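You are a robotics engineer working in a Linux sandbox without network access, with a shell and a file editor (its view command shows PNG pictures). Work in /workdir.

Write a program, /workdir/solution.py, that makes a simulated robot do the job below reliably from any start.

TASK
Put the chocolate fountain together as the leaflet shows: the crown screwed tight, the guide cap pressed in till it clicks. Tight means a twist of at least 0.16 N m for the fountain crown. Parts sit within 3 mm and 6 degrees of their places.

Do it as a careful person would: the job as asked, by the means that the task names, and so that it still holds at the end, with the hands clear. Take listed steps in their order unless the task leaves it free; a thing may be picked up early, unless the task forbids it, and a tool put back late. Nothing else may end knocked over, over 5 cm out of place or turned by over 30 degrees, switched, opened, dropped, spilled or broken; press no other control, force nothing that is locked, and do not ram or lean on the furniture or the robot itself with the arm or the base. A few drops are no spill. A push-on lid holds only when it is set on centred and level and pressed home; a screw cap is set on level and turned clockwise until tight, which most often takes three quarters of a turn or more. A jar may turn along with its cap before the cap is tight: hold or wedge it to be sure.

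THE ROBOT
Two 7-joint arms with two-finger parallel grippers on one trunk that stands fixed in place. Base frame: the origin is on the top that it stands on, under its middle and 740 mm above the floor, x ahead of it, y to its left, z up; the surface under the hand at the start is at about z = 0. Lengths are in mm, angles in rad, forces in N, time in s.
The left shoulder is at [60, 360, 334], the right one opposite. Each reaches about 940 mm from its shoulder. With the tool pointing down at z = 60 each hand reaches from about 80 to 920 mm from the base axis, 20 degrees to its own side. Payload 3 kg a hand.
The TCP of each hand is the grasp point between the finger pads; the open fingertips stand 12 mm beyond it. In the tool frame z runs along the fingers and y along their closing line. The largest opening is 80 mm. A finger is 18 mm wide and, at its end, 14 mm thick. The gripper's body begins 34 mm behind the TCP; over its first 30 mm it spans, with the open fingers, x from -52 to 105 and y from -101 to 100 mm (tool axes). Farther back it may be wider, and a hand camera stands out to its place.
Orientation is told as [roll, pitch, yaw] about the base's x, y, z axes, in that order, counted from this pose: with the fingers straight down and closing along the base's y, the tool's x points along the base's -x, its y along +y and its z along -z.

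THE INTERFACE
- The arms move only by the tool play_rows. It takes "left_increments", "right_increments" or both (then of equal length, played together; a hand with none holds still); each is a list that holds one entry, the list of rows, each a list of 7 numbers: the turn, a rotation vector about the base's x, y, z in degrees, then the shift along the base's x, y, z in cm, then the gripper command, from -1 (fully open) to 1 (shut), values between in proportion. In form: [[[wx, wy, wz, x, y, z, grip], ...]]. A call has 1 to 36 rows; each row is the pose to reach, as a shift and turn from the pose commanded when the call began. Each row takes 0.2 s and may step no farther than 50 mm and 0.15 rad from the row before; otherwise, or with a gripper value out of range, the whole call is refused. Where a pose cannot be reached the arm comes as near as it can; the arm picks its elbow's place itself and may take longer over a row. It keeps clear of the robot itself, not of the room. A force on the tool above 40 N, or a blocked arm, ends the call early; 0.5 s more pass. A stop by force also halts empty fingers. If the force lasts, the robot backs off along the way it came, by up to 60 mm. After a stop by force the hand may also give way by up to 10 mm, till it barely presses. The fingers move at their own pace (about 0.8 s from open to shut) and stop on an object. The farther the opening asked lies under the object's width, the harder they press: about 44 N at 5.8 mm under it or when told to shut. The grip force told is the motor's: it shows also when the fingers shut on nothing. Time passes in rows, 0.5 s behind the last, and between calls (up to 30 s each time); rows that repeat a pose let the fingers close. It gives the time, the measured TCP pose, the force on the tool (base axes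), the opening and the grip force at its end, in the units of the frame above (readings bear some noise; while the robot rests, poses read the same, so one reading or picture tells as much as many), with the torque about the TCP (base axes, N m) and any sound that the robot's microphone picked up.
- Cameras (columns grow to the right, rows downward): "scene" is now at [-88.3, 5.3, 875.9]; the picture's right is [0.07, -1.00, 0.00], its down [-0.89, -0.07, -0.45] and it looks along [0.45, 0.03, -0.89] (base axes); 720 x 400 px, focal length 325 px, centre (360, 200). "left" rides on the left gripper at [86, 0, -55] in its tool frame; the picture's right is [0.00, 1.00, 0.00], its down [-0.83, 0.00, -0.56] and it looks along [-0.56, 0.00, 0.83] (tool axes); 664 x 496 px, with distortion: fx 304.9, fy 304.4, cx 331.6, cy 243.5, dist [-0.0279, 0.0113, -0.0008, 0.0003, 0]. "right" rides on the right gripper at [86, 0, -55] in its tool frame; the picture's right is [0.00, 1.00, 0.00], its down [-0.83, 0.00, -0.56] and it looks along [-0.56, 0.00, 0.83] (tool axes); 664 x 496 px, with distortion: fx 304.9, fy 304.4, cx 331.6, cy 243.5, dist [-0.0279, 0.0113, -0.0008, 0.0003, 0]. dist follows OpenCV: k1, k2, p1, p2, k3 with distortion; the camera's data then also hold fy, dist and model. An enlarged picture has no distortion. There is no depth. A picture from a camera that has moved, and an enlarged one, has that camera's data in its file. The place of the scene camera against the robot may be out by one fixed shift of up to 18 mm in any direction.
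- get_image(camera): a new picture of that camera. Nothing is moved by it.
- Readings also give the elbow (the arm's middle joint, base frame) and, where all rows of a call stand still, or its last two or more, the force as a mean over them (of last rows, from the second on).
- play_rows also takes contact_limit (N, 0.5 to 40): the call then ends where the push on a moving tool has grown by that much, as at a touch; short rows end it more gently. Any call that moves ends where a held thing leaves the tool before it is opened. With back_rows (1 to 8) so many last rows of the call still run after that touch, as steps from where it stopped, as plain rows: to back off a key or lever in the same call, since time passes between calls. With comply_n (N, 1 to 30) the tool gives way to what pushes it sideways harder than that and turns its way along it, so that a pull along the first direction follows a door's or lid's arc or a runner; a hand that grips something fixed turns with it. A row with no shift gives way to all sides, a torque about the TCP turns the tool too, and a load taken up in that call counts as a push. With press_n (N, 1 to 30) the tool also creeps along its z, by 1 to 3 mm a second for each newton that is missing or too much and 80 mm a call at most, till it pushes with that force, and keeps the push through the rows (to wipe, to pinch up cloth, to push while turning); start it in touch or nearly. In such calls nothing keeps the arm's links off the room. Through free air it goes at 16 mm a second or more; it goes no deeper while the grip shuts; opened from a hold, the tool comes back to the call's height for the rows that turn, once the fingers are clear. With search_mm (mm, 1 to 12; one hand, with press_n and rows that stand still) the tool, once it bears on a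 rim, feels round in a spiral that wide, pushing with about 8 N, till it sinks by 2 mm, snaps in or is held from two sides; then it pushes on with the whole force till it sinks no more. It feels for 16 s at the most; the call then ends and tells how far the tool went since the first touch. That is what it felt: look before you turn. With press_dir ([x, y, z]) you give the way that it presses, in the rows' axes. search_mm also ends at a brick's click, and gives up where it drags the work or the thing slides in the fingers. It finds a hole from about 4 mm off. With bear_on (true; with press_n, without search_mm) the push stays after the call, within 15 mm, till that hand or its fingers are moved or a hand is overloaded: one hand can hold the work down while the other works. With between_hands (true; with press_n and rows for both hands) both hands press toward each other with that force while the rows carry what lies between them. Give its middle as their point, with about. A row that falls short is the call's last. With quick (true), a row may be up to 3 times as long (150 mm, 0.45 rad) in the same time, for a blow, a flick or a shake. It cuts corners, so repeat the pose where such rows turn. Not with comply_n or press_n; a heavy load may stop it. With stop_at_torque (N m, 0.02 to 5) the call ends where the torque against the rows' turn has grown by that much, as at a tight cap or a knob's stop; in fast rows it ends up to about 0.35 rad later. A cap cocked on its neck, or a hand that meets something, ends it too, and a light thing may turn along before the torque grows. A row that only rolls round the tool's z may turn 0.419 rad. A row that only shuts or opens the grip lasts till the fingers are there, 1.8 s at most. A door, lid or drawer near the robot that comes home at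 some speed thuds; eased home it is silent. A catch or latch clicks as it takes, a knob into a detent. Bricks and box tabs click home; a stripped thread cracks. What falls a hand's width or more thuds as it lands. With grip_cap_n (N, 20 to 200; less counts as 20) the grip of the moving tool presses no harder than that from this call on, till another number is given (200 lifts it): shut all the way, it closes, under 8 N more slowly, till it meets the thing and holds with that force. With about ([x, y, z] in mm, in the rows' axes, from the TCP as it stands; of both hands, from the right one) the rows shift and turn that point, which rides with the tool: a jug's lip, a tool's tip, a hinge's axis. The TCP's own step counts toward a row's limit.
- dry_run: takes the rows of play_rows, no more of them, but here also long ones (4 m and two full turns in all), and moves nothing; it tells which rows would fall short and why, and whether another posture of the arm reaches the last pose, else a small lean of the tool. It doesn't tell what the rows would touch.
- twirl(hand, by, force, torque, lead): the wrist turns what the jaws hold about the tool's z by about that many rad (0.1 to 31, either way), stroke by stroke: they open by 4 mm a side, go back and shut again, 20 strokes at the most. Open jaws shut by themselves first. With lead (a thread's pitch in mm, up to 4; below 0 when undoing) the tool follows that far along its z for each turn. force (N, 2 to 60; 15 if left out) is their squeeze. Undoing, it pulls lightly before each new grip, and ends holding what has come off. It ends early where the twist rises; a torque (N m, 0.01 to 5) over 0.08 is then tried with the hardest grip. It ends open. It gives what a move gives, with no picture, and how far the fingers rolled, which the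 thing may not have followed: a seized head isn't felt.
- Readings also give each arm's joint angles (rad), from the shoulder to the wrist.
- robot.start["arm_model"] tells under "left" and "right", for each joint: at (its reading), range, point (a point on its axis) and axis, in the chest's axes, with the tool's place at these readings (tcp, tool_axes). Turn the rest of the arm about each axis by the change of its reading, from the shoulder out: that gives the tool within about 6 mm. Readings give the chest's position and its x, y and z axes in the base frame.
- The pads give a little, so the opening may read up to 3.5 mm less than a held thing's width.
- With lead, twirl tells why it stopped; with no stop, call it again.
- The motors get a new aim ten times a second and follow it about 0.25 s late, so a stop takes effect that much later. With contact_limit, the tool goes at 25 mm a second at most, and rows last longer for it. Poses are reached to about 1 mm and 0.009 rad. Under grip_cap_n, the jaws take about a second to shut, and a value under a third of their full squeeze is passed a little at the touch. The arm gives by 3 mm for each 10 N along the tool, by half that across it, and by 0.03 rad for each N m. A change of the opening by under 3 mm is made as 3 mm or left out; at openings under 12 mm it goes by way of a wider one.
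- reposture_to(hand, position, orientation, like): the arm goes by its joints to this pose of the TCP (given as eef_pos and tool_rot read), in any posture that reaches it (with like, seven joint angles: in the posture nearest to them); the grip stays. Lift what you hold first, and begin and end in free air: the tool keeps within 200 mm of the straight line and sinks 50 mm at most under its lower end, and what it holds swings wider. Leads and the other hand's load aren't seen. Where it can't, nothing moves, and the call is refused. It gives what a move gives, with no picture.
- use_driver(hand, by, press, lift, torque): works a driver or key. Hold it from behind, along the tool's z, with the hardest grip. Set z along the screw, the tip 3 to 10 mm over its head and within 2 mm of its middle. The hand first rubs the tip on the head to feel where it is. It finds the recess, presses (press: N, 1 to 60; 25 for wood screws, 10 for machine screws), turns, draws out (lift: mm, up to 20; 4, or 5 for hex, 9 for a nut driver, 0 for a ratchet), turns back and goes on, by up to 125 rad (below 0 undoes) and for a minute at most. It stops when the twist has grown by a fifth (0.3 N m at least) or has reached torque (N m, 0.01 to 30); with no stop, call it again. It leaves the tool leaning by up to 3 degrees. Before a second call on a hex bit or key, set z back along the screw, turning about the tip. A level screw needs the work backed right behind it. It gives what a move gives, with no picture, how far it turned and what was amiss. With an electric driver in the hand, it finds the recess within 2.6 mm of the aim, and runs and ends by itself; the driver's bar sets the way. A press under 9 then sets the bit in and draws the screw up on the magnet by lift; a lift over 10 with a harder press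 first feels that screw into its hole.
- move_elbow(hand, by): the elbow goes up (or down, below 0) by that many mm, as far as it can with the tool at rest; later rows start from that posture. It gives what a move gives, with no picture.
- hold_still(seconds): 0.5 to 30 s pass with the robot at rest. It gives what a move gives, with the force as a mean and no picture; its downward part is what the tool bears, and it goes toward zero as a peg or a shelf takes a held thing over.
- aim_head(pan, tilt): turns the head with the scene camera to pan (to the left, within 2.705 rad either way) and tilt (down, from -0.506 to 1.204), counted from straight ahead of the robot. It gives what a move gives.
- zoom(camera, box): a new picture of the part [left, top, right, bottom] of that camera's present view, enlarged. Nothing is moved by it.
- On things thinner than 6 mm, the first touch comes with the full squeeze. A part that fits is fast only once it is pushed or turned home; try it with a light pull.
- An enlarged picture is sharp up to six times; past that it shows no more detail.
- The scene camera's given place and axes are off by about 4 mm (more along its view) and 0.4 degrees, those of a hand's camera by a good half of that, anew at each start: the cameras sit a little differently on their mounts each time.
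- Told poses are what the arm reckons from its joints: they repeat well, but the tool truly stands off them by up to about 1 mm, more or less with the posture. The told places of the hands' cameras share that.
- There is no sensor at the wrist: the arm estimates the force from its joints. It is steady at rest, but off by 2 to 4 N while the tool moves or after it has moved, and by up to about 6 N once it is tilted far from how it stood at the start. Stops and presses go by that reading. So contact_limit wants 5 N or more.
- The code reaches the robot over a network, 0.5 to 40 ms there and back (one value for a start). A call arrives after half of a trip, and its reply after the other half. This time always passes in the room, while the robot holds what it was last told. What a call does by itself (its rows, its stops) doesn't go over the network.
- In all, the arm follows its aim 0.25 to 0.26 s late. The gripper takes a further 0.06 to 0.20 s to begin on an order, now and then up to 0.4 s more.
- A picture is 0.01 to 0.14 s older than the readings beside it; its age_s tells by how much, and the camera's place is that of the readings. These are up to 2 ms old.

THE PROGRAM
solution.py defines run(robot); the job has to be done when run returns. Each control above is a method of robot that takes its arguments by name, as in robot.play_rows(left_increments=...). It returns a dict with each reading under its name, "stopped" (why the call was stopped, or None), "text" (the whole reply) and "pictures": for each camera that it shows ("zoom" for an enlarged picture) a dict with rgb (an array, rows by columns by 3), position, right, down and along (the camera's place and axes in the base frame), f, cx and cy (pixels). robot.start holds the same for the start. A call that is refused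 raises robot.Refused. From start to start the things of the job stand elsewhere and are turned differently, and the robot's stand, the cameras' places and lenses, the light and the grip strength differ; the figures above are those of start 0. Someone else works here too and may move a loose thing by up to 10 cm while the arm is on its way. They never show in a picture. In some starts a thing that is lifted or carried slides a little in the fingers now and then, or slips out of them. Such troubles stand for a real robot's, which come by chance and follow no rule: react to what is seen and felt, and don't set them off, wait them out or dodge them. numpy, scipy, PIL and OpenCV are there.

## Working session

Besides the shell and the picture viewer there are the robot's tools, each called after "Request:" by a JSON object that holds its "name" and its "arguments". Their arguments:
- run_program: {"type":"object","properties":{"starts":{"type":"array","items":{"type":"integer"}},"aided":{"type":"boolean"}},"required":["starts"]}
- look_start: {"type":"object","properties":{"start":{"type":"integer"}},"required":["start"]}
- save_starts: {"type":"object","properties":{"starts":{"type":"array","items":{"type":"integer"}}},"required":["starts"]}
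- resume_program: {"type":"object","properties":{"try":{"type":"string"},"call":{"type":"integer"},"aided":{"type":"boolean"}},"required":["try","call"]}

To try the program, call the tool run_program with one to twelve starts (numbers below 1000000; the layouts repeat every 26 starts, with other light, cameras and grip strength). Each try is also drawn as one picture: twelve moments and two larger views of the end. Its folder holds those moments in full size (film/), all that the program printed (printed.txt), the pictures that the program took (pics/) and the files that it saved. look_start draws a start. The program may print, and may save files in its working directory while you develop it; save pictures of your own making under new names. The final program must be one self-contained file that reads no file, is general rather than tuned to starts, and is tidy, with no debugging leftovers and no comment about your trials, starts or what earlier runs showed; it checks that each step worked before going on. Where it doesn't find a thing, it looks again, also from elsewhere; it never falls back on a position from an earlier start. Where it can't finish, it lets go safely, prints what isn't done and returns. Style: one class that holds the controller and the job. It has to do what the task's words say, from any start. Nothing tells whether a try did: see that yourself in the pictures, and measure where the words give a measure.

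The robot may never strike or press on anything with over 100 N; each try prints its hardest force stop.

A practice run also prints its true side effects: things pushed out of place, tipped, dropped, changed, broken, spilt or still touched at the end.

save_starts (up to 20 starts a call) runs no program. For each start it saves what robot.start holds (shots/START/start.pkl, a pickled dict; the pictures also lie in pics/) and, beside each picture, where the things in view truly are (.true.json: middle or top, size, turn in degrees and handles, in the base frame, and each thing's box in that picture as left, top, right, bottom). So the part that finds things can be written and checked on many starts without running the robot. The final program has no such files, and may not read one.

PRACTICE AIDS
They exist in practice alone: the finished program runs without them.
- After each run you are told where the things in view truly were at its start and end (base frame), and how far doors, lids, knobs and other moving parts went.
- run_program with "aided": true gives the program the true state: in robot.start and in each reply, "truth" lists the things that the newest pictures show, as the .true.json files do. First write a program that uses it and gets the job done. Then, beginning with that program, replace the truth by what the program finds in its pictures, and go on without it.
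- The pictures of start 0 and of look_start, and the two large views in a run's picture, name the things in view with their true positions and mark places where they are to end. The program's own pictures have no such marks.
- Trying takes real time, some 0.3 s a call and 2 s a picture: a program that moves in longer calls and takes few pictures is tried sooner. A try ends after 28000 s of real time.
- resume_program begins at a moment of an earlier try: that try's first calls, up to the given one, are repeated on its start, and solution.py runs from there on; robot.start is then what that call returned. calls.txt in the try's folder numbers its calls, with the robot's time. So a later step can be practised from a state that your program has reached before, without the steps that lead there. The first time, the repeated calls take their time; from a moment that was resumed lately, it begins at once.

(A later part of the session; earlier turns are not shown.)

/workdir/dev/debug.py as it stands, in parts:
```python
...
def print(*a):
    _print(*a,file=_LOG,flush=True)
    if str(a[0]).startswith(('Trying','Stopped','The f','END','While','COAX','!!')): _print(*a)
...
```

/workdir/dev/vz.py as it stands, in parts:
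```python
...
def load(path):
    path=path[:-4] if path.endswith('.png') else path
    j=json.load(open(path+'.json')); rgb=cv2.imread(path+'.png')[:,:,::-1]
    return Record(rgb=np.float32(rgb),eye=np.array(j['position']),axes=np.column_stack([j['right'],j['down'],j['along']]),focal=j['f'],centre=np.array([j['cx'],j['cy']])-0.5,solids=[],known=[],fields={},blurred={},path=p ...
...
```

```bash
cd /workdir; ls dev; grep -n "dry_run" -A6 dev/x3.py dev/x2.py dev/mock.py 2>/dev/null | head -40; head -c 1500 runs/028_start14/printed.txt; python3 - <<'E'
import pickle
s=pickle.load(open('shots/0/start.pkl','rb'))
print(s['arm_model']['left'])
E
cat dev/mock.py
```

```text
aid.py
ba.py
build.sh
c1.py
debug.py
dz.py
e1.py
e10.py
e11.py
e12.py
e13.py
e14.py
e15.py
e16.py
e2.py
e3.py
e4.py
e5.py
e6.py
e7.py
e8.py
e9.py
lay.py
lay2.py
lib.py
mock.py
mont.py
resume.py
sheet.py
sv.py
sv2.py
t1.py
t2.py
t3.py
t4.py
t5.py
t6.py
t7.py
tp.py
vz.py
x1.py
x2.py
x3.py
x5.py
dev/x3.py:10:        t=robot.dry_run(**{arm.name+'_increments':[np.array(rows).tolist()]})['text']
dev/x3.py-11-        D.append((arm.name,xy,z,roll,t,s.readings['left_joint angles'],s.readings['right_joint angles']))
dev/x3.py-12-        if 'every row' in t: return '   .'
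dev/x3.py-13-        m=_re.search(r'\(row (\d+): (.*?); short by ([\d.]+)',t)
dev/x3.py-14-        if not m: return '   ?'
dev/x3.py-15-        return '%s%3.0f'%(('o' if 'other' in m[2] else 'b' if 'body' in m[2] else 'j') if int(m[1])==len(rows) else 'E',float(m[3]))
dev/x3.py-16-    for park in ((460,690),(100,880)):
park (460, 690) right [91.0, -401.9, 656.1] [-0.288, -0.11, -0.389, 2.138, -0.044, 1.105, 0.052]
l (74, -170) 140 E 17 E 27 E 38 o  9 o  7 o  5    .
l (74, -170) 205 E 17 E 27 E 38 o 29 o 11 o 11 o 64
l (74, -170) 330 E 17 E 27 E 38 o 15 o 23 o 84 o 80
l (202, -349) 31 E 22 E 32 E 52 b 35 b 88 b 54 b 97
l (202, -349) 130 E 22 E 32 E 52 o 56 o 66 o 64 o 66
park (460, 690) left [90.9, 401.2, 656.0] [-0.314, -0.108, -0.367, 2.14, -0.035, 1.103, 0.042]
r (135, 162) 47 E 16 E 25 E 36    .    .    .    .
r (135, 162) 330 E 16 E 25 E 36    .    . o 47 o 17
r (260, 257) 44 E 17 E 27 E 42    .    .    .    .
r (260, 257) 130 E 17 E 27 E 42    .    .    .    .
r (260, 257) 330 E 17 E 27 E 42    .    .    .    .
park (100, 880) right [37.0, -416.1, 655.1] [-0.689, -0.131, -0.777, 2.128, -0.105, 1.107, 0.094]
l (74, -170) 140 E 17 E 27 E 38    .    .    .    .
l (74, -170) 205 E 17 E 27 E 38 o 32    .    . o 70
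l (74, -170) 330 E 17 E 27 E 38 o 21    .    . o 84
l (202, -349) 31 E 22 E 32 E 52 b 34 b 88 b 55 b 97
l (202, -349) 130 E 22 E 32 E 52 o 64 o 66 o 75 o 75
park (100, 880) left [37.9, 415.8, 655.1] [-0.712, -0.126, -0.756, 2.129, -0.098, 1.105, 0.087]
r (135, 162) 47 E 16 E 25 E 36    .    .    .    .
r (135, 162) 330 E 16 E 25 E 36    .    . o 45 o 30
r (260, 257) 44 E 18 E 27 E 42    .    .    .    .
r (260, 257) 130 E 18 E 27 E 42    .    .    .    .
r (260, 257) 330 E 18 E 27 E 42    . o 22    . o 16
r (202, -349) 31 b 75 b 82 b 76
r (202, -349) 130 j151 j151 j149
l (260, 257{'at': [0.01309, -0.33249, -0.00314, 2.38482, -0.0014, 1.08996, 0.0103], 'range': [[-2.86234, 2.86234], [-1.72788, 1.72788], [-2.86234, 2.86234], [0.10472, 3.03687], [-2.86234, 2.86234], [-0.57596, 3.12414], [-3.64774, 2.07694]], 'point': [[60.0, 360.0, 0.0], [60.0, 360.0, 0.0], [-43.1, 361.3, 298.7], [34.8, 360.6, 325.7], [413.4, 356.6, 220.9], [413.4, 356.6, 220.9], [501.3, 355.7, 113.9]], 'axis': [[0.0, 0.0, -1.0], [0.0131, 0.9999, 0.0], [0.3264, -0.0043, -0.9452], [0.0101, 0.9999, -0.001], [-0.8863, 0.0095, 0.4631], [0.0108, 0.9999, 0.0003], [0.0007, -0.0003, 1.0]], 'slides': [False, False, False, False, False, False, False], 'tcp': [501.2, 355.7, 13.9], 'tool_axes': [[-1.0, 0.0005, 0.0007], [0.0005, 1.0, 0.0003], [-0.0007, 0.0003, -1.0]]}
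# kinematic stand-in: checks row limits, reach, clearance, sim time on all layouts
import pickle,sys,json,glob
exec(''.join(open(f'/workdir/src/{n}.py').read() for n in ('a_geometry','b_shapes','c_parts','d_vision','e_job')))
from scipy.spatial.transform import Rotation
def truth(s):
    T={}
    for f in glob.glob(f'/workdir/shots/{s%26}/pics/*.true.json'):
        for t in json.load(open(f))['things']: T[(t['name'],tuple(t['centre']))]=t
    return list(T.values())
class Fake:
    class Refused(Exception): pass
    def __init__(s,n): s.start=pickle.load(open(f'/workdir/shots/{n}/start.pkl','rb')); s.t=0; s.worst=(99,''); s.strain=(0,''); s.calls=0
    def play_rows(s,contact_limit=None,press_n=None,stop_at_torque=None,**k):
        b=s.b; (key,(rows,)),=k.items(); h=b.arm.name; assert key.startswith(h) and len(rows)<=36; rows=rows[:1] if stop_at_torque else rows
        T0=last=b.tool(); s.calls+=1; s.t+=0.5+0.2*len(rows)
        for r in rows:
            T=moved(T0,np.array(r[3:6])*10,np.radians(r[:3])); w=turn_between(last,T); d=np.linalg.norm((T-last)[:3,3])
            assert d<=50 and (np.linalg.norm(w)<=0.15 or (d<1e-6 and np.linalg.norm(w)<0.419)),(d,w)
            st=strain(b.arm,T); s.strain=max(s.strain,(round(st,1),b.parts[0].shape.name if b.parts else '',h,tuple(T[:3,3].round())))
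            if b.board is not None and b.parts and np.linalg.norm((T-b.fountain.pose)[:2,3])>35:
                load=apply(b.hold,b.held.shape.edges[::12,:3]) if b.held and T[2,3]-b.held.grip>45 else np.zeros((0,3))
                s.worst=min(s.worst,(round(b.room(b.arm,T,b.gap(),b.parts[0],load)),b.parts[0].shape.name,h,tuple(T[:3,3].round())))
            last=T
        gap=(1-rows[-1][6])*40
        if gap==0 and b.parts: gap=b.parts[0].width
        R=Rotation.from_matrix(last[:3,:3]@DOWN[:3,:3].T).as_euler('xyz')
        return {'stopped':None,'text':'snap',h+'_eef_pos':last[:3,3],h+'_tool_rot':R,h+'_finger_gap':gap,h+'_force':[0,0,0]}
class Mock(FountainBuilder):
    def survey(s):
        for s.arm in s.arms: s.park()
        T=truth(s.n); B=[t for t in T if 'board' in t['name']][0]; s.board=pose((*B['centre'][:2],12),Z*np.radians(B['yaw']))
        L=[t for t in T if 'leaflet' in t['name']]
        s.fixtures=[(LEAFLET,pose((*L[0]['centre'][:2],0),Z*np.radians(L[0]['yaw'])) if L else s.board@pose((0,280,-12)))]
        for th in [s.fountain]+s.parts:
            t=[t for t in T if th.shape.name in t['name'] and t['size'][0]<200][0]; T.remove(t)
            u=apply(np.linalg.inv(s.board),t['centre']); out=s.board[:3,:3]@(X*np.sign(u[0]) if abs(u[0])-390>abs(u[1])-150 else Y*np.sign(u[1]))
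            P=pose(t['centre'],np.cross(Z,out)*np.radians(t['tilt']))@pose(-Z*th.shape.height/2,Z*np.radians(t['yaw']))
            if t['tilt']<2: P[2,3]=12
            th.pose,th.seen=P,True
    def look(s,*a): s.pics+=1
    def take_stock(s,*a): pass
    def inspect(s,t,*a): s.pics+=1; t.exact=True
    def inspect_hold(s): s.pics+=1
    def inspect_top(s): s.pics+=1; return True
    def calibrate(s):
        FountainBuilder.calibrate(s); s.arm.lens_error=np.zeros(3)
    def close_ups(s,part,where,slack): s.pics+=1; s.ret=where if part.shape is not CROWN or s.cr else moved(where,6*Z); s.cr|=part.shape is CROWN; return s
    def take(s,part):
        FountainBuilder.take(s,part); s.log.append(s.arm.name[0].upper()+('%.0f'%(10*angle(s.hold[:3,2],-Z)) if angle(s.hold[:3,2],-Z)>0.1 else '')+('!%.0f'%r if (r:=s.room(s.arm,moved(s.tool(),-30*Z),part.width+18))<14 else ''))
    def set_aside(s): FountainBuilder.set_aside(s); s.log.append('>'+str(s.parts[0].pose[:2,3].round().astype(int)))
def measure(b,*a): return Record(pose=b.ret,match=1)
for n in map(int,sys.argv[1:]):
    f=Fake(n); b=Mock(f); f.b=b; b.n=n; b.pics=0; b.log=[]; b.cr=False; b.width=0
    import io,contextlib; o=io.StringIO()
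    with contextlib.redirect_stdout(o): b.run()
    print(n,'t%.0f'%f.t,' '.join(b.log),'| room',*f.worst[:3],[int(x) for x in f.worst[3]],'| strain',*f.strain[:3],[int(x) for x in f.strain[3]],'' if 'together' in o.getvalue() and 'again' not in o.getvalue() else o.getvalue()[:300])
```

```bash
cd /workdir; ls runs/028_start14 runs/027_start0; python3 - <<'E'
import pickle,glob
for f in glob.glob('runs/02[78]*/*.pkl'):
    D=pickle.load(open(f,'rb')); seen=set()
    for d in D:
        t=d[4]; import re; k=re.sub(r'[\d.\-]+','',t)
        if k not in seen: seen.add(k); print(t[:420]); print()
        if len(seen)>5: break
E
grep -h -i "row" runs/027_start0/printed.txt | head -5 | cut -c1-400
```

```text
runs/027_start0:
calls.txt
film.png
printed.txt
solution.py

runs/028_start14:
calls.txt
film.png
printed.txt
probe.pkl
solution.py
left hand would fall short: row 7, 8, 9, 10, 11, 12, 13 (row 7: joint 2, 7 at its end (1 is at the shoulder); short by 17.0 mm and 0.96 rad; no clear posture reaches the last pose from here; it does with the tool turned by [0.0, -0.262, 0.0] rad about the base axes)

left hand would fall short: row 7, 8, 9, 10, 11, 12 (row 7: the arm would meet the robot's body; short by 27.0 mm and 1.396 rad; no clear posture reaches the last pose from here; it does with the tool turned by [0.0, -0.262, 0.0] rad about the base axes)

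left hand would fall short: row 7, 8, 9, 10 (row 7: the arm would meet the robot's body; short by 38.0 mm and 1.693 rad; no clear posture reaches the last pose from here; it does with the tool turned by [0.0, -0.262, 0.0] rad about the base axes)

left hand would fall short: row 9 (row 9: the arm would meet the other arm; short by 9.0 mm and 0.0 rad; no clear posture reaches the last pose from here; it does with the tool turned by [0.0, -0.262, 0.0] rad about the base axes)

every row is in reach

left hand would fall short: row 7, 8, 9, 10 (row 7: the arm would meet the robot's body; short by 38.0 mm and 1.693 rad; no clear posture reaches the last pose from here)

7 0.9s ['stopped', 'text', 'every row is in reach', 'truth', 'pictures'] None every row is in reach
10 2.6s ['stopped', 'text', 'right hand would fall short', 'truth', 'pictures'] None right hand would fall short: row 10 (row 10: the arm would meet the other arm; short by 20.0 mm and 0.0 rad; no clear posture reaches the last pose from here; it does with the tool turned by [-0.14, 0.227, 0.0] rad about the base axes)
8 1.9s ['stopped', 'text', 'left hand would fall short', 'truth', 'pictures'] None left hand would fall short: row 8 (row 8: joint 2, 4 at its end (1 is at the shoulder); short by 211.0 mm and 0.0 rad; another posture of the arm reaches the last pose)
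9 0.5s ['stopped', 'text', 'every row is in reach', 'truth', 'pictures'] None every row is in reach
9 2.0s ['stopped', 'text', 'right hand would fall short', 'truth', 'pictures'] None right hand would fall short: row 9 (row 9: the arm would meet the robot's body; short by 157.0 mm and 0.0 rad; another posture of the arm reaches the last pose)
```

```bash
cd /workdir; grep -h "^inspect" runs/030*/log.txt | grep -o "m\[[0-9.]*\]" | sort | head -12 | tr '\n' ' '; echo; grep -h "^seat" runs/030*/log.txt | grep -o "m\[[0-9.]*\]" | sort | head -8 | tr '\n' ' '; echo;  grep -h "^top" runs/030*/log.txt | grep -o "m\[[0-9.]*\]" | sort | head -8 | tr '\n' ' '; echo; grep -h "^hold" runs/030*/log.txt | grep -o "m\[[0-9.]*\]" | sort | head -8 | tr '\n' ' '; echo; for f in runs/030*/log.txt; do grep -h "^seat.*small tier" $f | awk '{printf "%s ", $2}'; echo; done; grep -B3 -A6 "top can't" runs/030_start67/log.txt | cut -c1-200; grep -h "^seat.*coupling\|^seat.*auger" runs/030*/log.txt | cut -c1-150
```

```text
m[0.15] m[0.22] m[0.75] m[0.76] m[0.76] m[0.78] m[0.79] m[0.83] m[0.84] m[0.84] m[0.84] m[0.84] 
m[0.61] m[0.74] m[0.75] m[0.75] m[0.76] m[0.76] m[0.76] m[0.77] 
m[0.49] m[0.50] m[0.50] m[0.59] m[0.59] m[0.59] m[0.60] m[0.62] 
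m[0.76] m[0.77] m[0.78] m[0.78] m[0.78] m[0.78] m[0.79] m[0.81] 
2.3 -0.1 
4.0 4.2 0.4 
2.1 -1.6 
4.1 1.7 -0.1 

4.8 0.4 
4.0 -0.1 
3.7 0.2 
stock #236 foun[636 -266]T6 crow[521 162] cap[562 300] real 2077
inspect #238 t430 base [636.1 -266.3 9.5] tilt 5.7 yaw -3.2 m[0.76]  ERR [0.4 0.9 0.3] tilt 6.0 TOP ['[-0.8 1.2]'] yaw -6.2
top #240 t432 base [636.1 -266.3 9.5] tilt 5.7 yaw -3.2 m[0.50]  ERR [0.4 0.9 0.3] tilt 6.0 TOP ['[-0.8 1.2]'] yaw -6.2
Trying again: the fountain's top can't be made out.
stock #243 foun[635 -266]T6 crow[521 162] cap[562 300] real 2130
inspect #245 t445 base [636.2 -266.3 9.4] tilt 5.7 yaw -3.7 m[0.76]  ERR [0.5 0.9 0.2] tilt 6.0 TOP ['[-0.8 1.2]'] yaw -6.7
top #247 t447 base [636.6 -267.1 9.4] tilt 5.7 yaw -3.6 m[0.60]  ERR [0.8 0.0 0.2] tilt 6.0 TOP ['[-0.4 0.4]'] yaw -6.6
hold #248 t447 crown [673.6 -315.8 234.6] tilt 6.0 yaw -33.7 m[0.89]  ERR [-1.0 1.2 -0.5] tilt 6.0
    in hand [0.5 0.6 23.4] was [-0.1 0.0 23.6] axis [0.2 -0.3] gap 48.6
   #252 {'contact_limit': 7} pos [659.8, -266.2, 236.2] F [-1.2, 0.0, 0.6] T [-0.1, -0.19, -0.02] gap 48.6 touch []
seat 0.2 #78 t184 coupling [495.6 -28.5 84.2] tilt 0.1 yaw 0.5 m[0.89]  ERR [0.6 1.5 -5.8] tilt 0.0 yaw 0.5
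seat 1.3 #99 t214 auger [495.2 -29.1 99.3] tilt 0.2 yaw -56.1 m[0.83]  ERR [0.2 0.7 1.3] tilt 0.0 yaw 34.9
seat -0.4 #57 t146 coupling [439.2 -27.9 83.6] tilt 0.2 yaw 26.1 m[0.75]  ERR [-1.8 1.1 -6.4] tilt 0.0 yaw -19.9
seat -1.0 #79 t175 auger [440.4 -27.7 97.0] tilt 0.5 yaw -45.6 m[0.94]  ERR [-0.5 -0.3 -1.0] tilt 0.0 yaw -3.6
seat -0.0 #52 t133 coupling [500.6 -15.5 84.0] tilt 0.1 yaw 2.0 m[0.95]  ERR [-0.4 -1.5 -6.0] tilt 0.0 yaw -0.0
seat -0.2 #75 t163 auger [500.5 -14.8 97.8] tilt 0.3 yaw -88.5 m[0.88]  ERR [0.8 -0.8 -0.2] tilt 0.0 yaw -1.5
seat -0.3 #51 t130 coupling [434.6 -48.0 83.7] tilt 0.3 yaw 3.6 m[0.90]  ERR [-2.4 -0.9 -6.3] tilt 0.0 yaw -0.4
seat -1.0 #74 t160 auger [435.6 -48.0 97.0] tilt 0.2 yaw -90.4 m[0.88]  ERR [-1.4 -1.2 -1.0] tilt 0.0 yaw 0.6
seat 0.1 #37 t90 coupling [642.6 -266.9 81.1] tilt 5.8 yaw 93.8 m[0.89]  ERR [-1.7 1.1 -6.0] tilt 6.0 yaw -0.2
seat 0.1 #60 t120 auger [644.4 -266.5 95.0] tilt 6.1 yaw -87.0 m[0.89]  ERR [-0.7 0.6 -0.4] tilt 6.0 yaw -1.0
seat -0.2 #82 t212 coupling [489.9 -17.8 83.8] tilt 0.2 yaw 89.0 m[0.91]  ERR [-0.1 -0.8 -6.2] tilt 0.0 yaw -0.0
seat -0.7 #103 t241 auger [489.7 -18.0 97.3] tilt 0.3 yaw -91.6 m[0.91]  ERR [-0.1 0.1 -0.7] tilt 0.0 yaw -1.6
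seat 0.6 #38 t83 coupling [629.0 121.5 84.7] tilt 0.3 yaw -8.0 m[0.91]  ERR [-0.0 -0.5 -5.3] tilt 0.0 yaw -0.0
seat -0.0 #60 t114 auger [629.3 119.2 98.0] tilt 0.1 yaw -77.9 m[0.87]  ERR [0.4 -1.9 0.0] tilt 0.0 yaw 21.1
```

```bash
cd /workdir; ls; wc -l src/*; cat dev/build.sh; cat src/a_geometry.py src/b_shapes.py
```

```text
dev
pics
runs
shots
solution.py
src
start0
tmp
   67 src/a_geometry.py
  110 src/b_shapes.py
   90 src/c_parts.py
  238 src/d_vision.py
  619 src/e_job.py
 1124 total
#!/bin/bash
cd /workdir
cat src/a_geometry.py src/b_shapes.py src/c_parts.py src/d_vision.py src/e_job.py > solution.py
for f in "$@"; do cat dev/$f.py >> solution.py; done
python3 -c "import ast;ast.parse(open('solution.py').read())" && wc -l solution.py
"""Puts the chocolate fountain together with two arms.

Every part is a turned shape. It is found by matching its outline to the edges in a picture: from
the head camera to learn roughly where it is, then from the hand's camera before it is taken,
while it is held and before it is fitted. Touch tells when it is home. Units are mm, rad and N.
"""
from types import SimpleNamespace as Record

import cv2
import numpy as np
from scipy.spatial.transform import Rotation

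X, Y, Z = np.eye(3)


# ---------------------------------------------------------------- poses (4 x 4 matrices)

def pose(place=(0, 0, 0), turn=(0, 0, 0)):
    """The pose at a place, turned by a rotation vector."""
    matrix = np.eye(4)
    matrix[:3, :3] = cv2.Rodrigues(np.array(turn, float))[0]
    matrix[:3, 3] = place
    return matrix


def apply(matrix, points):
    return np.asarray(points, float) @ matrix[:3, :3].T + matrix[:3, 3]


def moved(matrix, shift=(0, 0, 0), turn=(0, 0, 0), about=None):
    """A pose turned about a point (its own origin by default), then shifted, in base axes."""
    about = matrix[:3, 3] if about is None else np.asarray(about, float)
    return pose(about + shift, turn) @ pose(-about) @ matrix


def turn_between(start, end):
    return Rotation.from_matrix(end[:3, :3] @ start[:3, :3].T).as_rotvec()


def swing(start, end):
    """The shortest turn that takes one unit vector to another."""
    axis = np.cross(start, end)
    size = np.linalg.norm(axis)
    return axis / size * np.arctan2(size, start @ end) if size > 1e-9 else np.pi * X * (start @ end < 0)


def angle(first, second):
    return float(np.linalg.norm(swing(first, second)))


def heading(vector):
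    return float(np.arctan2(vector[1], vector[0]))


def wrap(value, period=2 * np.pi):
    return (value + period / 2) % period - period / 2


def unit(vectors):
    return vectors / np.maximum(np.linalg.norm(vectors, axis=-1, keepdims=True), 1e-9)


def grid(reach, step, first=X, second=Y):
    """Shifts that cover a square in the plane of two directions."""
    ticks = np.arange(-round(reach / step), round(reach / step) + 1) * step
    return (ticks[:, None, None] * first + ticks[None, :, None] * second).reshape(-1, 3)


# ---------------------------------------------------------------- shapes
# An edge sample is a row of: point, direction, the normals of its two faces, and 1 if it is sharp.

RADII = np.arange(0, 84, 2)


def edge_rows(points, directions, first, second, sharp=True):
    columns = [np.broadcast_to(c, np.shape(points)) for c in (points, directions, first, second)]
    return np.column_stack(columns + [np.full(len(points), float(sharp))])


def straight_edge(start, end, first, second, spacing=1.0):
    start, end = np.array(start, float), np.array(end, float)
    count = max(2, int(np.linalg.norm(end - start) / spacing))
    points = start + (np.arange(count)[:, None] + 0.5) / count * (end - start)
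    return edge_rows(points, unit(end - start), first, second)


def round_about_z(angles):
    """Outward and forward directions along a circle."""
    cos, sin = np.cos(angles), np.sin(angles)
    return np.column_stack([cos, sin, 0 * cos]), np.column_stack([-sin, cos, 0 * cos])


def square_post(foot, shoulder, top, tip=2.0):
    """Edges of an 8 mm square drive post with a tapered tip."""
    rows = []
    for out, side in zip(*round_about_z(np.arange(4) * np.pi / 2)):
        slope = [unit(d * (top - shoulder) + (4 - tip) * Z) for d in (out, side)]
        corner, peak = 4 * (out + side), tip * (out + side) + top * Z
        rows += [straight_edge(corner + foot * Z, corner + shoulder * Z, out, side, 0.5),
                 straight_edge(corner + shoulder * Z, peak, *slope, 0.5),
                 straight_edge(corner + shoulder * Z, corner - 8 * side + shoulder * Z, out, slope[0], 0.5),
                 straight_edge(peak, peak - 2 * tip * side, slope[0], Z, 0.5)]
    return np.vstack(rows)


def screw_flight(radius, core, foot, top, pitch, thickness):
    """Edges of the auger's flight. Its upper end points along x."""
    angles = -np.arange(0, (top - foot) / pitch * 2 * np.pi, 1 / radius)
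    out, forward = round_about_z(angles)
    rim = radius * out + (top + angles * pitch / (2 * np.pi))[:, None] * Z
    along = unit(forward * radius + Z * pitch / (2 * np.pi))
    up = np.cross(out, along)
    return np.vstack([edge_rows(rim, along, out, up), edge_rows(rim - thickness * Z, along, out, -up),
                      straight_edge((core, 0, top), (radius, 0, top), Y, Z, 0.2)])


def turned(name, profile, extra=None, flight=None, black=False, bowl=False):
    """A shape turned from a profile of (radius, height) points that has its material on the left.

    Extra edges make it keyed. Creases, the edges inside its outline, hardly show on black or white.
    Its relief is its height at each of RADII; only a bowl is wide enough to reach into.
    """
    profile = np.array(profile, float)
    normals = unit(np.diff(profile, axis=0)[:, ::-1] * (1, -1))
    rows = [] if extra is None else [extra]
    for (radius, height), before, after in zip(profile, np.roll(normals, 1, axis=0), normals):
        if radius > 0:
            out, forward = round_about_z(np.linspace(0, 2 * np.pi, int(2 * np.pi * radius), endpoint=False))
            rows.append(edge_rows(radius * out + height * Z, forward, before[0] * out + before[1] * Z,
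                                  after[0] * out + after[1] * Z, before @ after < 0.85))
    edges, relief = np.vstack(rows), np.full(len(RADII), -np.inf)
    skin = np.vstack([*np.linspace(profile[:-1], profile[1:], 60),
                      np.column_stack([np.hypot(*edges[:, :2].T), edges[:, 2]])])
    np.maximum.at(relief, np.round(skin[:, 0] / RADII[1]).astype(int), skin[:, 1])
    return Record(name=name, faces=np.hstack([profile[:-1], profile[1:]]), normals=normals, edges=edges,
                  relief=relief if bowl else np.maximum.accumulate(relief[::-1])[::-1], flight=flight, black=black,
                  creases=0.35 if black or flight else 0.8, keyed=extra is not None,
                  radius=profile[:, 0].max(), height=profile[:, 1].max())


def stacked(lower, upper, height):
    """One shape made of two that share their axis."""
    flight = upper.flight and tuple(np.add(upper.flight, (0, 0, height, height, 0, 0)))
    return Record(name="fountain", faces=np.vstack([lower.faces, upper.faces + (0, height, 0, height)]),
                  normals=np.vstack([lower.normals, upper.normals]),
                  edges=np.vstack([lower.edges, upper.edges + height * np.eye(13)[2]]),
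                  relief=np.maximum(lower.relief, upper.relief + height), flight=flight, black=False,
                  creases=upper.creases, keyed=upper.keyed and not flight,
                  radius=lower.radius, height=max(lower.height, height + upper.height))


def rod(radius, length):
    return turned("rod", [(0, 0), (radius, 0), (radius, length), (0, length)])


def frame(name, loops):
    """A shape that is only edges: closed loops of corner points."""
    edges = np.vstack([straight_edge(start, end, Z, -Z, 4) for loop in loops for start, end in zip(loop, loop[1:])])
    return Record(name=name, faces=np.zeros((0, 4)), normals=np.zeros((0, 2)), edges=edges, flight=None, black=False,
                  creases=1.0, radius=np.hypot(*edges[:, :2].T).max(), height=edges[:, 2].max())


def box(low, high, spacing=12):
    """Points that fill a box."""
    ticks = [np.linspace(a, b, int(np.ceil((b - a) / spacing)) + 1) for a, b in zip(low, high)]
    return np.stack(np.meshgrid(*ticks), -1).reshape(-1, 3)


def distance(shape, where, points):
    """How far each point is from a shape and from all that lies under it."""
    x, y, z = apply(np.linalg.inv(where), points).T
    if shape is LEAFLET:
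        return np.max([abs(x) - 210, z - 264, y - 96, 0.5 * z - 0.865 * (y + 96)], axis=0) - 10
    solid = np.isfinite(shape.relief)
    return np.hypot(np.hypot(x, y)[:, None] - RADII[solid], np.maximum(z[:, None] - shape.relief[solid], 0)).min(1)
```

```bash
cd /workdir; cat src/c_parts.py src/d_vision.py
```

```text
def tier(name, radius):
    dome = [(18 + (radius - 18.1) * share, height) for share, height in ((1, 1), (0.79, 7), (0.46, 13.3), (0, 17))]
    return turned(name, dome + [(18, 35), (15.3, 35), (15.3, 18.5), (16.5, 14), (radius - 3, 1), dome[0]])


FLIGHT = (11, 4, 18, 111.7, 17.1, 2)
BASE = turned("base", [(0, 3), (62.3, 3), (65.8, 7), (59, 56), (80.3, 86), (75.7, 86), (54.9, 60), (12.45, 60),
                       (12.45, 69), (10.95, 72), (0, 72)], square_post(72, 80, 83), bowl=True)
COUPLING = turned("drive coupling", [(0, 0), (10.95, 0), (10.95, 14), (0, 14)], square_post(14, 23, 26), black=True)
AUGER = turned("auger", [(0, 0), (10, 0), (10, 14), (4, 14), (4, 114), (2.5, 114), (2.5, 128), (1.2, 130), (0, 130)],
               screw_flight(*FLIGHT), FLIGHT)
TUBE = turned("riser tube", [(12.9, 0), (25, 0), (25, 4), (18, 4), (18, 44), (15, 44), (15, 144.5), (14, 148),
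                             (12.9, 148), (12.9, 0)])
LARGE, MIDDLE, SMALL = tier("large tier", 58), tier("middle tier", 47), tier("small tier", 36)
SPACER = turned("spacer", [(16.3, 0), (18.95, 0), (18.95, 20), (16.3, 20), (15.3, 18), (15.3, 2), (16.3, 0)],
                black=True)
CROWN = turned("crown", [(16, 0), (20, 0), (20, 18), (25, 26), (22.4, 26), (17.1, 18), (13.3, 18), (12.4, 16),
                         (12.4, 9), (16, 9), (16, 0)])
CAP = turned("guide cap", [(0, 0), (10.8, 0), (11.8, 2), (11.8, 6), (15, 6), (15, 9), (9, 9), (9, 27), (7, 29),
                           (0, 29)], black=True)
BOARD = frame("board", [[(-390, -150, 0), (390, -150, 0), (390, 150, 0), (-390, 150, 0), (-390, -150, 0)]])
LEAFLET = frame("leaflet", [[(-210, -96, 2), (-210, 56, 264), (210, 56, 264), (210, -96, 2), (-210, -96, 2)],
                            [(-210, -20, 2), (-210, 96, 2), (210, 96, 2), (210, -20, 2)],
                            [(-126, 80, 2), (-126, 36, 190)], [(126, 80, 2), (126, 36, 190)]])
PEG = rod(6, 11)  # the auger stands on it
BOARD_TOP = 12.0
PLAINEST_FIRST = [shape.name for shape in (TUBE, LARGE, MIDDLE, SMALL, AUGER, CROWN, SPACER, CAP, COUPLING)]

# The leaflet's steps: the part, the height on it where it is gripped, its width there, the height
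# of its seat over the base's foot, and how far above that it may rest when it is first set on.
STEPS = [(COUPLING, 15, 22, 72, 0), (AUGER, 101, 22, 86, 0), (TUBE, 128, 30, 60, 0),
         (LARGE, 35, 36, 87, 0), (SPACER, 19, 38, 122, 0), (MIDDLE, 35, 36, 125, 2.5), (SPACER, 19, 38, 160, 2.5),
         (SMALL, 32, 36, 163, 5), (CROWN, 24, 49, 199, 6), (CAP, 32, 18, 211.2, 1.2)]
THREAD_PITCH = 2.0
TIGHT = 0.16  # N m


# ---------------------------------------------------------------- the arms
# An arm's roll is its last joint's angle from the middle of its range. Hand points are in the tool frame.

DOWN = pose(turn=np.pi * Y)
PALM, TIP = 34, 12  # behind and beyond the TCP
HAND = np.vstack([box((-22, -101, -PALM), (22, 101, -PALM)), box((-32, -101, -95), (32, 101, -70), 24),
                  box((-52, -15, -85), (-30, 15, -45)), box((72, -13, -80), (105, 13, -46)),
                  box((-45, -80, -150), (45, 45, -115), 24)])
FINGER = rod(8, PALM + TIP)
ROLL_MIDDLE, STROKE = -np.pi / 4, 4.9
GIVE = 0.43  # mm per N along the tool


def tool_yaw(arm, place, roll):
    return heading(place - arm.shoulder) + arm.side * (roll + ROLL_MIDDLE)


def roll_of(arm, tool):
    return wrap(arm.side * (heading(-tool[:3, 0]) - tool_yaw(arm, tool[:3, 3], 0)))


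def stance(arm, where, height, roll, lean=0):
    """The tool pointing down a thing's axis, so high over its foot."""
    place = apply(where, Z * height)
    return pose(place, swing(Z, where[:3, 2])) @ pose(turn=Z * tool_yaw(arm, place, roll)) @ pose(turn=Y * lean) @ DOWN


def wrist_of(arm, tool):
    return apply(tool, 88 * unit(apply(np.linalg.inv(tool), arm.shoulder) * (1, 1, 0)) - 207 * Z)


def strain(arm, tool):
    """Near 0 for an easy pose; over 2 where the arm is at the end of its reach or of its roll."""
    span = np.linalg.norm(wrist_of(arm, tool) - arm.shoulder)
    return max(0, span - 675) / 18 + max(0, 275 - span) / 25 + (roll_of(arm, tool) / 2.3) ** 4


def arc(arm, start, end):
    """Poses from start to end that go round the shoulder and keep the roll within its range."""
    polar, leans = [], []
    for tool in (start, end):
        out, yaw = tool[:3, 3] - arm.shoulder, tool_yaw(arm, tool[:3, 3], roll_of(arm, tool))
        polar.append(np.array([heading(out), np.hypot(*out[:2]), out[2], yaw]))
        leans.append(pose(turn=-Z * yaw) @ moved(tool, -tool[:3, 3]))
    change = polar[1] - polar[0]
    length = np.linalg.norm([change[0] * max(polar[0][1], polar[1][1]), change[1], change[2]])
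    way = []
    for share in np.linspace(0, 1, 2 + int(max(length / 42, abs(change[3]) / 0.135))):
        bearing, reach, rise, yaw = polar[0] + share * change
        place = arm.shoulder + (reach * np.cos(bearing), reach * np.sin(bearing), rise)
        way.append(pose(place, Z * yaw) @ moved(leans[0], turn=share * turn_between(*leans)))
    return way


# ---------------------------------------------------------------- seeing
# A view is a picture with its camera, the solids that may hide things in it, and the things in it
# that are accounted for.

EDGE_FLOOR = 3.0


def view_of(picture):
    return Record(rgb=np.float32(picture["rgb"]), eye=np.array(picture["position"], float), focal=picture["f"],
                  axes=np.column_stack([picture["right"], picture["down"], picture["along"]]),
                  centre=np.array([picture["cx"], picture["cy"]]) - 0.5, solids=[], known=[], fields={}, blurred={})


def hidden(shape, points, eye):
    """Which points (in the shape's frame) the shape hides from the eye."""
    ray = eye - points
    (r0, z0, r1, z1), (nr, nz) = shape.faces.T, shape.normals.T
    level = nr * r0 + nz * z0 - nz * points[:, 2:]
    slope = nz * ray[:, 2:]
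    pp, pr, rr = ((a[:, :2] * b[:, :2]).sum(1, keepdims=True) for a, b in ((points, points), (points, ray), (ray, ray)))
    a, b, c = nr ** 2 * rr - slope ** 2, nr ** 2 * pr + level * slope, nr ** 2 * pp - level ** 2
    root = np.sqrt(np.maximum(b * b - a * c, 0))
    t = (np.stack([root, -root]) - b) / np.where(abs(a) < 1e-9, 1e-9, a)
    r = np.sqrt(np.maximum(pp + 2 * pr * t + rr * t * t, 0)) - r0
    z = points[:, 2:] + ray[:, 2:] * t - z0
    share = (r * (r1 - r0) + z * (z1 - z0)) / ((r1 - r0) ** 2 + (z1 - z0) ** 2)
    behind = ((t > 0) & (t < 1) & (share >= 0) & (share <= 1) & (abs(nr * r + nz * z) < 0.01)).any((0, 2))
    if shape.flight:
        radius, _, foot, top, pitch, thickness = shape.flight
        x, y, z = (points + unit(ray) * np.arange(1, 40, 1.2)[:, None, None]).T
        under = (top - z + np.arctan2(y, x) * pitch / (2 * np.pi)) % pitch
        behind |= ((np.hypot(x, y) < radius) & (under < thickness) & (z + under > foot) & (z + under < top)).any(1)
    return behind


def flanks(shape, eye):
    """Edge samples where the line of sight grazes the turned faces."""
    rows = [np.zeros((0, 13))]
    for (r0, z0, r1, z1), (nr, nz) in zip(shape.faces, shape.normals):
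        cosine = (r0 - nz * (eye[2] - z0) / nr) / (np.hypot(*eye[:2]) + 1e-6) if nr > 0.01 else 2
        if abs(cosine) < 1:
            for out in round_about_z(heading(eye) + np.arccos(cosine) * np.array([1, -1]))[0]:
                normal, toward = nr * out + nz * Z, 0.01 * unit(eye - r0 * out - z0 * Z)
                rows.append(straight_edge(r0 * out + z0 * Z, r1 * out + z1 * Z, normal + toward, normal - toward))
    return np.vstack(rows)


def project(view, points):
    local = (points - view.eye) @ view.axes
    return local[..., :2] / np.maximum(local[..., 2:], 1) * view.focal + view.centre


def in_picture(view, pixels, margin=4):
    return ((pixels > margin) & (pixels < np.array(view.rgb.shape[1::-1]) - 1 - margin)).all(-1)


def outline(view, shape, where, count, cropped=True):
    """About so many visible edge samples of a shape: points, pixels, outward normals, weights."""
    eye = apply(np.linalg.inv(where), view.eye)
    rows = np.vstack([shape.edges, flanks(shape, eye)])
    first, second = (((eye - rows[:, :3]) * rows[:, k:k + 3]).sum(1) > 0 for k in (6, 9))
    rows = np.column_stack([rows, first != second])[(first != second) | (first & (rows[:, 12] > 0))]
    if cropped:
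        rows = rows[in_picture(view, project(view, apply(where, rows[:, :3])))]
    rows = rows[np.unique(np.linspace(0, len(rows), 2 * count, endpoint=False).astype(int))] if len(rows) else rows
    lifted = rows[:, :3] + 0.2 * unit(rows[:, 6:9] + rows[:, 9:12])
    free = ~hidden(shape, lifted, eye)
    for solid, at in view.solids if cropped else []:
        inverse = np.linalg.inv(at)
        free[free] = ~hidden(solid, apply(inverse @ where, lifted[free]), apply(inverse, view.eye))
    rows, lifted = rows[free], lifted[free]
    points, rim = apply(where, rows[:, :3]), rows[:, 13] > 0
    if shape.black:
        rim[rim] = ~hidden(shape, lifted[rim], 2 * lifted[rim] - eye)
    pixels = project(view, points)
    normals = unit(project(view, apply(where, rows[:, :3] + 0.1 * rows[:, 3:6])) - pixels)[:, ::-1] * (1, -1)
    normals *= np.where(((project(view, apply(where, lifted)) - pixels) * normals).sum(1) < 0, -1, 1)[:, None]
    inner = shape.creases * (0.4 if shape.black and not cropped else 1)
    return Record(points=points, pixels=pixels, normals=normals, rim=rim, weights=np.where(rim, 1.0, inner))


def edge_field(view, shrink):
    """Per pixel of a reduced picture: twice the direction across the edge there, as a complex number."""
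    shrink = max(1, int(round(shrink)))
    key = (shrink, len(view.known))
    if key not in view.fields:
        size = np.array(view.rgb.shape[1::-1]) // shrink
        small = cv2.resize(view.rgb[:size[1] * shrink, :size[0] * shrink], tuple(size), interpolation=cv2.INTER_AREA)
        small = cv2.GaussianBlur(small, (0, 0), 0.7)
        dx, dy = (cv2.Sobel(small, cv2.CV_32F, *order, scale=1 / 8) for order in ((1, 0), (0, 1)))
        xx, yy, xy = ((a * b).sum(2) for a, b in ((dx, dx), (dy, dy), (dx, dy)))
        field = (xx - yy + 2j * xy) / (xx + yy + EDGE_FLOOR ** 2)
        mask = np.zeros(field.shape, np.uint8)
        for shape, where in view.known:
            hull = cv2.convexHull(np.int32(np.round((project(view, apply(where, shape.edges[:, :3])) + 0.5) / shrink - 0.5)))
            cv2.fillConvexPoly(mask, hull, 1)
        field[cv2.dilate(mask, np.ones((3, 3))) > 0] = 0
        view.fields[key] = np.pad(field[1:-1, 1:-1], 1).astype(np.complex64)
    return view.fields[key], shrink


def scan(view, shape, where, shifts, step, count=70, cropped=True):
    """How well (-1 to 1) the outline matches the picture for each shift of a pose."""
    seen = outline(view, shape, where, count, cropped)
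    if len(seen.points) < 10:
        return np.zeros(len(shifts))
    field, shrink = edge_field(view, 0.6 * step * view.focal / np.linalg.norm(seen.points.mean(0) - view.eye))
    points, shifts = (np.float32(p @ view.axes) for p in (seen.points - view.eye, shifts))
    scale = np.float32(view.focal / shrink) / np.maximum(points[:, 2] + shifts[:, 2:], 1)
    column, row = (np.clip((points[:, k] + shifts[:, k:k + 1]) * scale + np.float32((view.centre[k] + 0.5) / shrink),
                           0, field.shape[1 - k] - 1).astype(np.int32) for k in (0, 1))
    wanted = np.complex64((seen.normals @ (1, -1j)) ** 2 * seen.weights / seen.weights.sum())
    return (field.ravel()[row * field.shape[1] + column] @ wanted).real


def nearest_edges(view, seen, reach):
    """For each sample: how many pixels along its normal the likeliest edge lies, and how clear it is."""
    blur = 1 if reach < 8 else 2 if reach < 20 else 3
    if blur not in view.blurred:
        view.blurred[blur] = cv2.GaussianBlur(view.rgb, (0, 0), 0.7 * blur)
    stride = 0.5 * blur
    offsets = np.arange(-int(reach / stride) - 2, int(reach / stride) + 3) * stride
    sideways = np.array([-3, -1, 1, 3])[:, None, None, None] * (seen.normals[:, None, ::-1] * (1, -1))
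    spots = np.float32(seen.pixels[:, None] + offsets[:, None] * seen.normals[:, None] + sideways)
    colours = cv2.remap(view.blurred[blur], spots.reshape(-1, len(offsets), 2), None, cv2.INTER_CUBIC,
                        borderMode=cv2.BORDER_REPLICATE).reshape(4, -1, len(offsets), 3).mean(0)
    contrast = np.linalg.norm(colours[:, 2:] - colours[:, :-2], axis=2)
    before, peak, after = contrast[:, :-2], contrast[:, 1:-1], contrast[:, 2:]
    offsets = offsets[2:-2] + stride * np.clip((after - before) / np.maximum(4 * peak - 2 * before - 2 * after, 1e-6), -1, 1)
    clear = (peak >= before) * (peak > after) * peak ** 2 / (peak ** 2 + EDGE_FLOOR ** 2)
    best = np.argmax(clear * peak ** 0.3 * np.exp(-(offsets / reach) ** 2), axis=1)[:, None]
    return np.take_along_axis(offsets, best, 1)[:, 0], np.take_along_axis(clear, best, 1)[:, 0]


def refine(views, shape, where, doubt, reach=2.0):
    """Pulls a pose onto the edges. The doubt of the start is (sideways, height, tilt, yaw)."""
    start, pivot = where, (0, 0, shape.height / 2)
    stiffness = np.diag(np.array(doubt, float)[[0, 0, 1, 2, 2, 3]] ** -2)
    for width in np.geomspace(reach, 0.3, 6).repeat(2):
        centre, axes = apply(where, pivot), where[:3, :3]
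        normal = stiffness.copy()
        pull = stiffness @ np.hstack([(apply(start, pivot) - centre) @ axes, turn_between(where, start) @ axes])
        hits = total = 0
        for view in views:
            seen = outline(view, shape, where, 220)
            if len(seen.points) < 10:
                continue
            local = (seen.points - view.eye) @ view.axes
            pixel = np.median(local[:, 2]) / view.focal
            offsets, clear = nearest_edges(view, seen, max(2.0, 1.5 * width / pixel))
            slant = -(seen.normals * local[:, :2]).sum(1, keepdims=True) / local[:, 2:]
            across = np.hstack([seen.normals, slant]) @ view.axes.T * (view.focal * pixel / local[:, 2:])
            rates = np.hstack([across @ axes, np.cross(seen.points - centre, across) @ axes])
            errors, spread = offsets * pixel, max(0.5 * width, 0.8 * pixel)
            weights = seen.weights * clear / (1 + (errors / spread) ** 2) ** 2 * 40 / seen.weights.sum() / spread ** 2
            normal += rates.T @ (rates * weights[:, None])
            pull += rates.T @ (errors * weights)
            hits += seen.weights @ (clear * (abs(errors) < max(0.3, 1.2 * pixel)))
            total += seen.weights.sum()
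        step = np.linalg.solve(normal, pull)
        where = moved(where, axes @ step[:3], axes @ step[3:], centre)
    return Record(pose=where, match=hits / max(total, 30))


def off_centre(view, point):
    """0 in the middle of the picture, 1 at its border."""
    return np.max(abs(2 * project(view, point) / view.rgb.shape[1::-1] - 1))


def looks_black(view, shape, where):
    """Whether the picture is much darker just inside the outline than just outside it."""
    seen = outline(view, shape, where, 60)
    pixels, across = seen.pixels[seen.rim], 1.5 * view.focal / np.linalg.norm(where[:3, 3] - view.eye) * seen.normals[seen.rim]
    if len(pixels) < 10:
        return False
    inside, outside = (cv2.remap(view.rgb, np.float32(pixels + side * across)[None], None, cv2.INTER_LINEAR).mean(2)
                       for side in (-1, 1.5))
    return np.percentile(inside, 65) < 0.5 * np.percentile(outside, 75)


def search(views, shape, guesses, shifts, doubt, cropped=True):
    """The best fit among all the shifts of all the guessed poses."""
    step, peaks, fits = np.linalg.norm(shifts[1] - shifts[0]), [], []
    for guess in guesses:
        view = min(views, key=lambda view: off_centre(view, apply(guess, Z * shape.height / 2)))
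        scores = scan(view, shape, guess, shifts, step, cropped=cropped)
        peaks.append((scores.max(), moved(guess, shifts[scores.argmax()]), view))
    for score, where, view in sorted(peaks, key=lambda peak: -peak[0])[:8 + min(len(peaks) // 7, 16)]:
        fit = refine([view], shape, where, doubt, max(0.5, 1.2 * step))
        wrong_colour = not cropped and looks_black(view, shape, fit.pose) != shape.black
        fits.append(Record(pose=fit.pose, match=fit.match, quality=(fit.match + score) / 2 - 0.2 * wrong_colour))
    return max(fits, key=lambda fit: fit.quality)


def measure(views, shape, guesses, shifts, doubt):
    """The exact pose of a shape in close views. The last view is the one that shows its key."""
    fit = search(views[:1], shape, guesses, shifts, doubt)
    if shape.keyed:
        turns = [fit.pose @ pose(turn=Z * yaw) for yaw in np.radians(np.arange(-45, 45, 5))]
        fit = search(views[-1:], shape, turns, grid(0.6, 0.3), (0.5, 0.5, 0.003, 0.1))
    return refine(views, shape, fit.pose, doubt, 0.6)


def spun(shape, poses, ways=8):
    """The poses; those of the auger turned about its axis in several ways, as each looks different."""
    yaws = np.arange(ways if shape.flight else 1) * 2 * np.pi / ways
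    return [where @ pose(turn=Z * yaw) for where in poses for yaw in yaws]


def upright(shape, places):
    """Poses of a part that stands on the board at one of these places."""
    return spun(shape, [pose((x, y, BOARD_TOP)) for x, y, *_ in places])


def leaning(shape, places):
    """Poses of a low part that has one side on the board's edge and the other on the table."""
    spans = np.unique(np.maximum(shape.radius * np.array([1.1, 1.6]), 2 * BOARD_TOP))
    return [pose((x, y, BOARD_TOP * shape.radius / span), axis * np.arcsin(BOARD_TOP / span))
            for x, y, *_ in places for span in spans for axis in round_about_z(np.arange(8) * np.pi / 4)[0]
            if shape.height < 3 * shape.radius]


def fallen(shape, places, fountain):
    """Poses of a part that has come down at one of these places, on the board or on the fountain."""
    poses, slender = [], shape.height > 3 * shape.radius
    for x, y, *_ in places:
        beside = np.hypot(*(fountain.pose[:2, 3] - (x, y))) > 110
        for tilt in np.radians((0, 30, 55, 80, 105, 135, 180) if not slender else (92,) if beside else (0, 78, 92, 104)):
            count = 1 + int((63 if slender else 14) * np.sin(tilt))
            for axis in round_about_z(np.arange(count) * 2 * np.pi / count)[0]:
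                where = pose((x, y, 0), axis * tilt) @ pose(-Z * shape.height / 2)
                points = apply(where, shape.edges[::9, :3])
                ring = np.linalg.norm(points[:, :2] - fountain.pose[:2, 3], axis=1) / RADII[1]
                ground = fountain.pose[2, 3] + fountain.shape.relief.take(ring.astype(int), mode="clip")
                poses.append(moved(where, Z * (np.maximum(ground, BOARD_TOP) - points[:, 2]).max()))
    return spun(shape, poses, 3)
```

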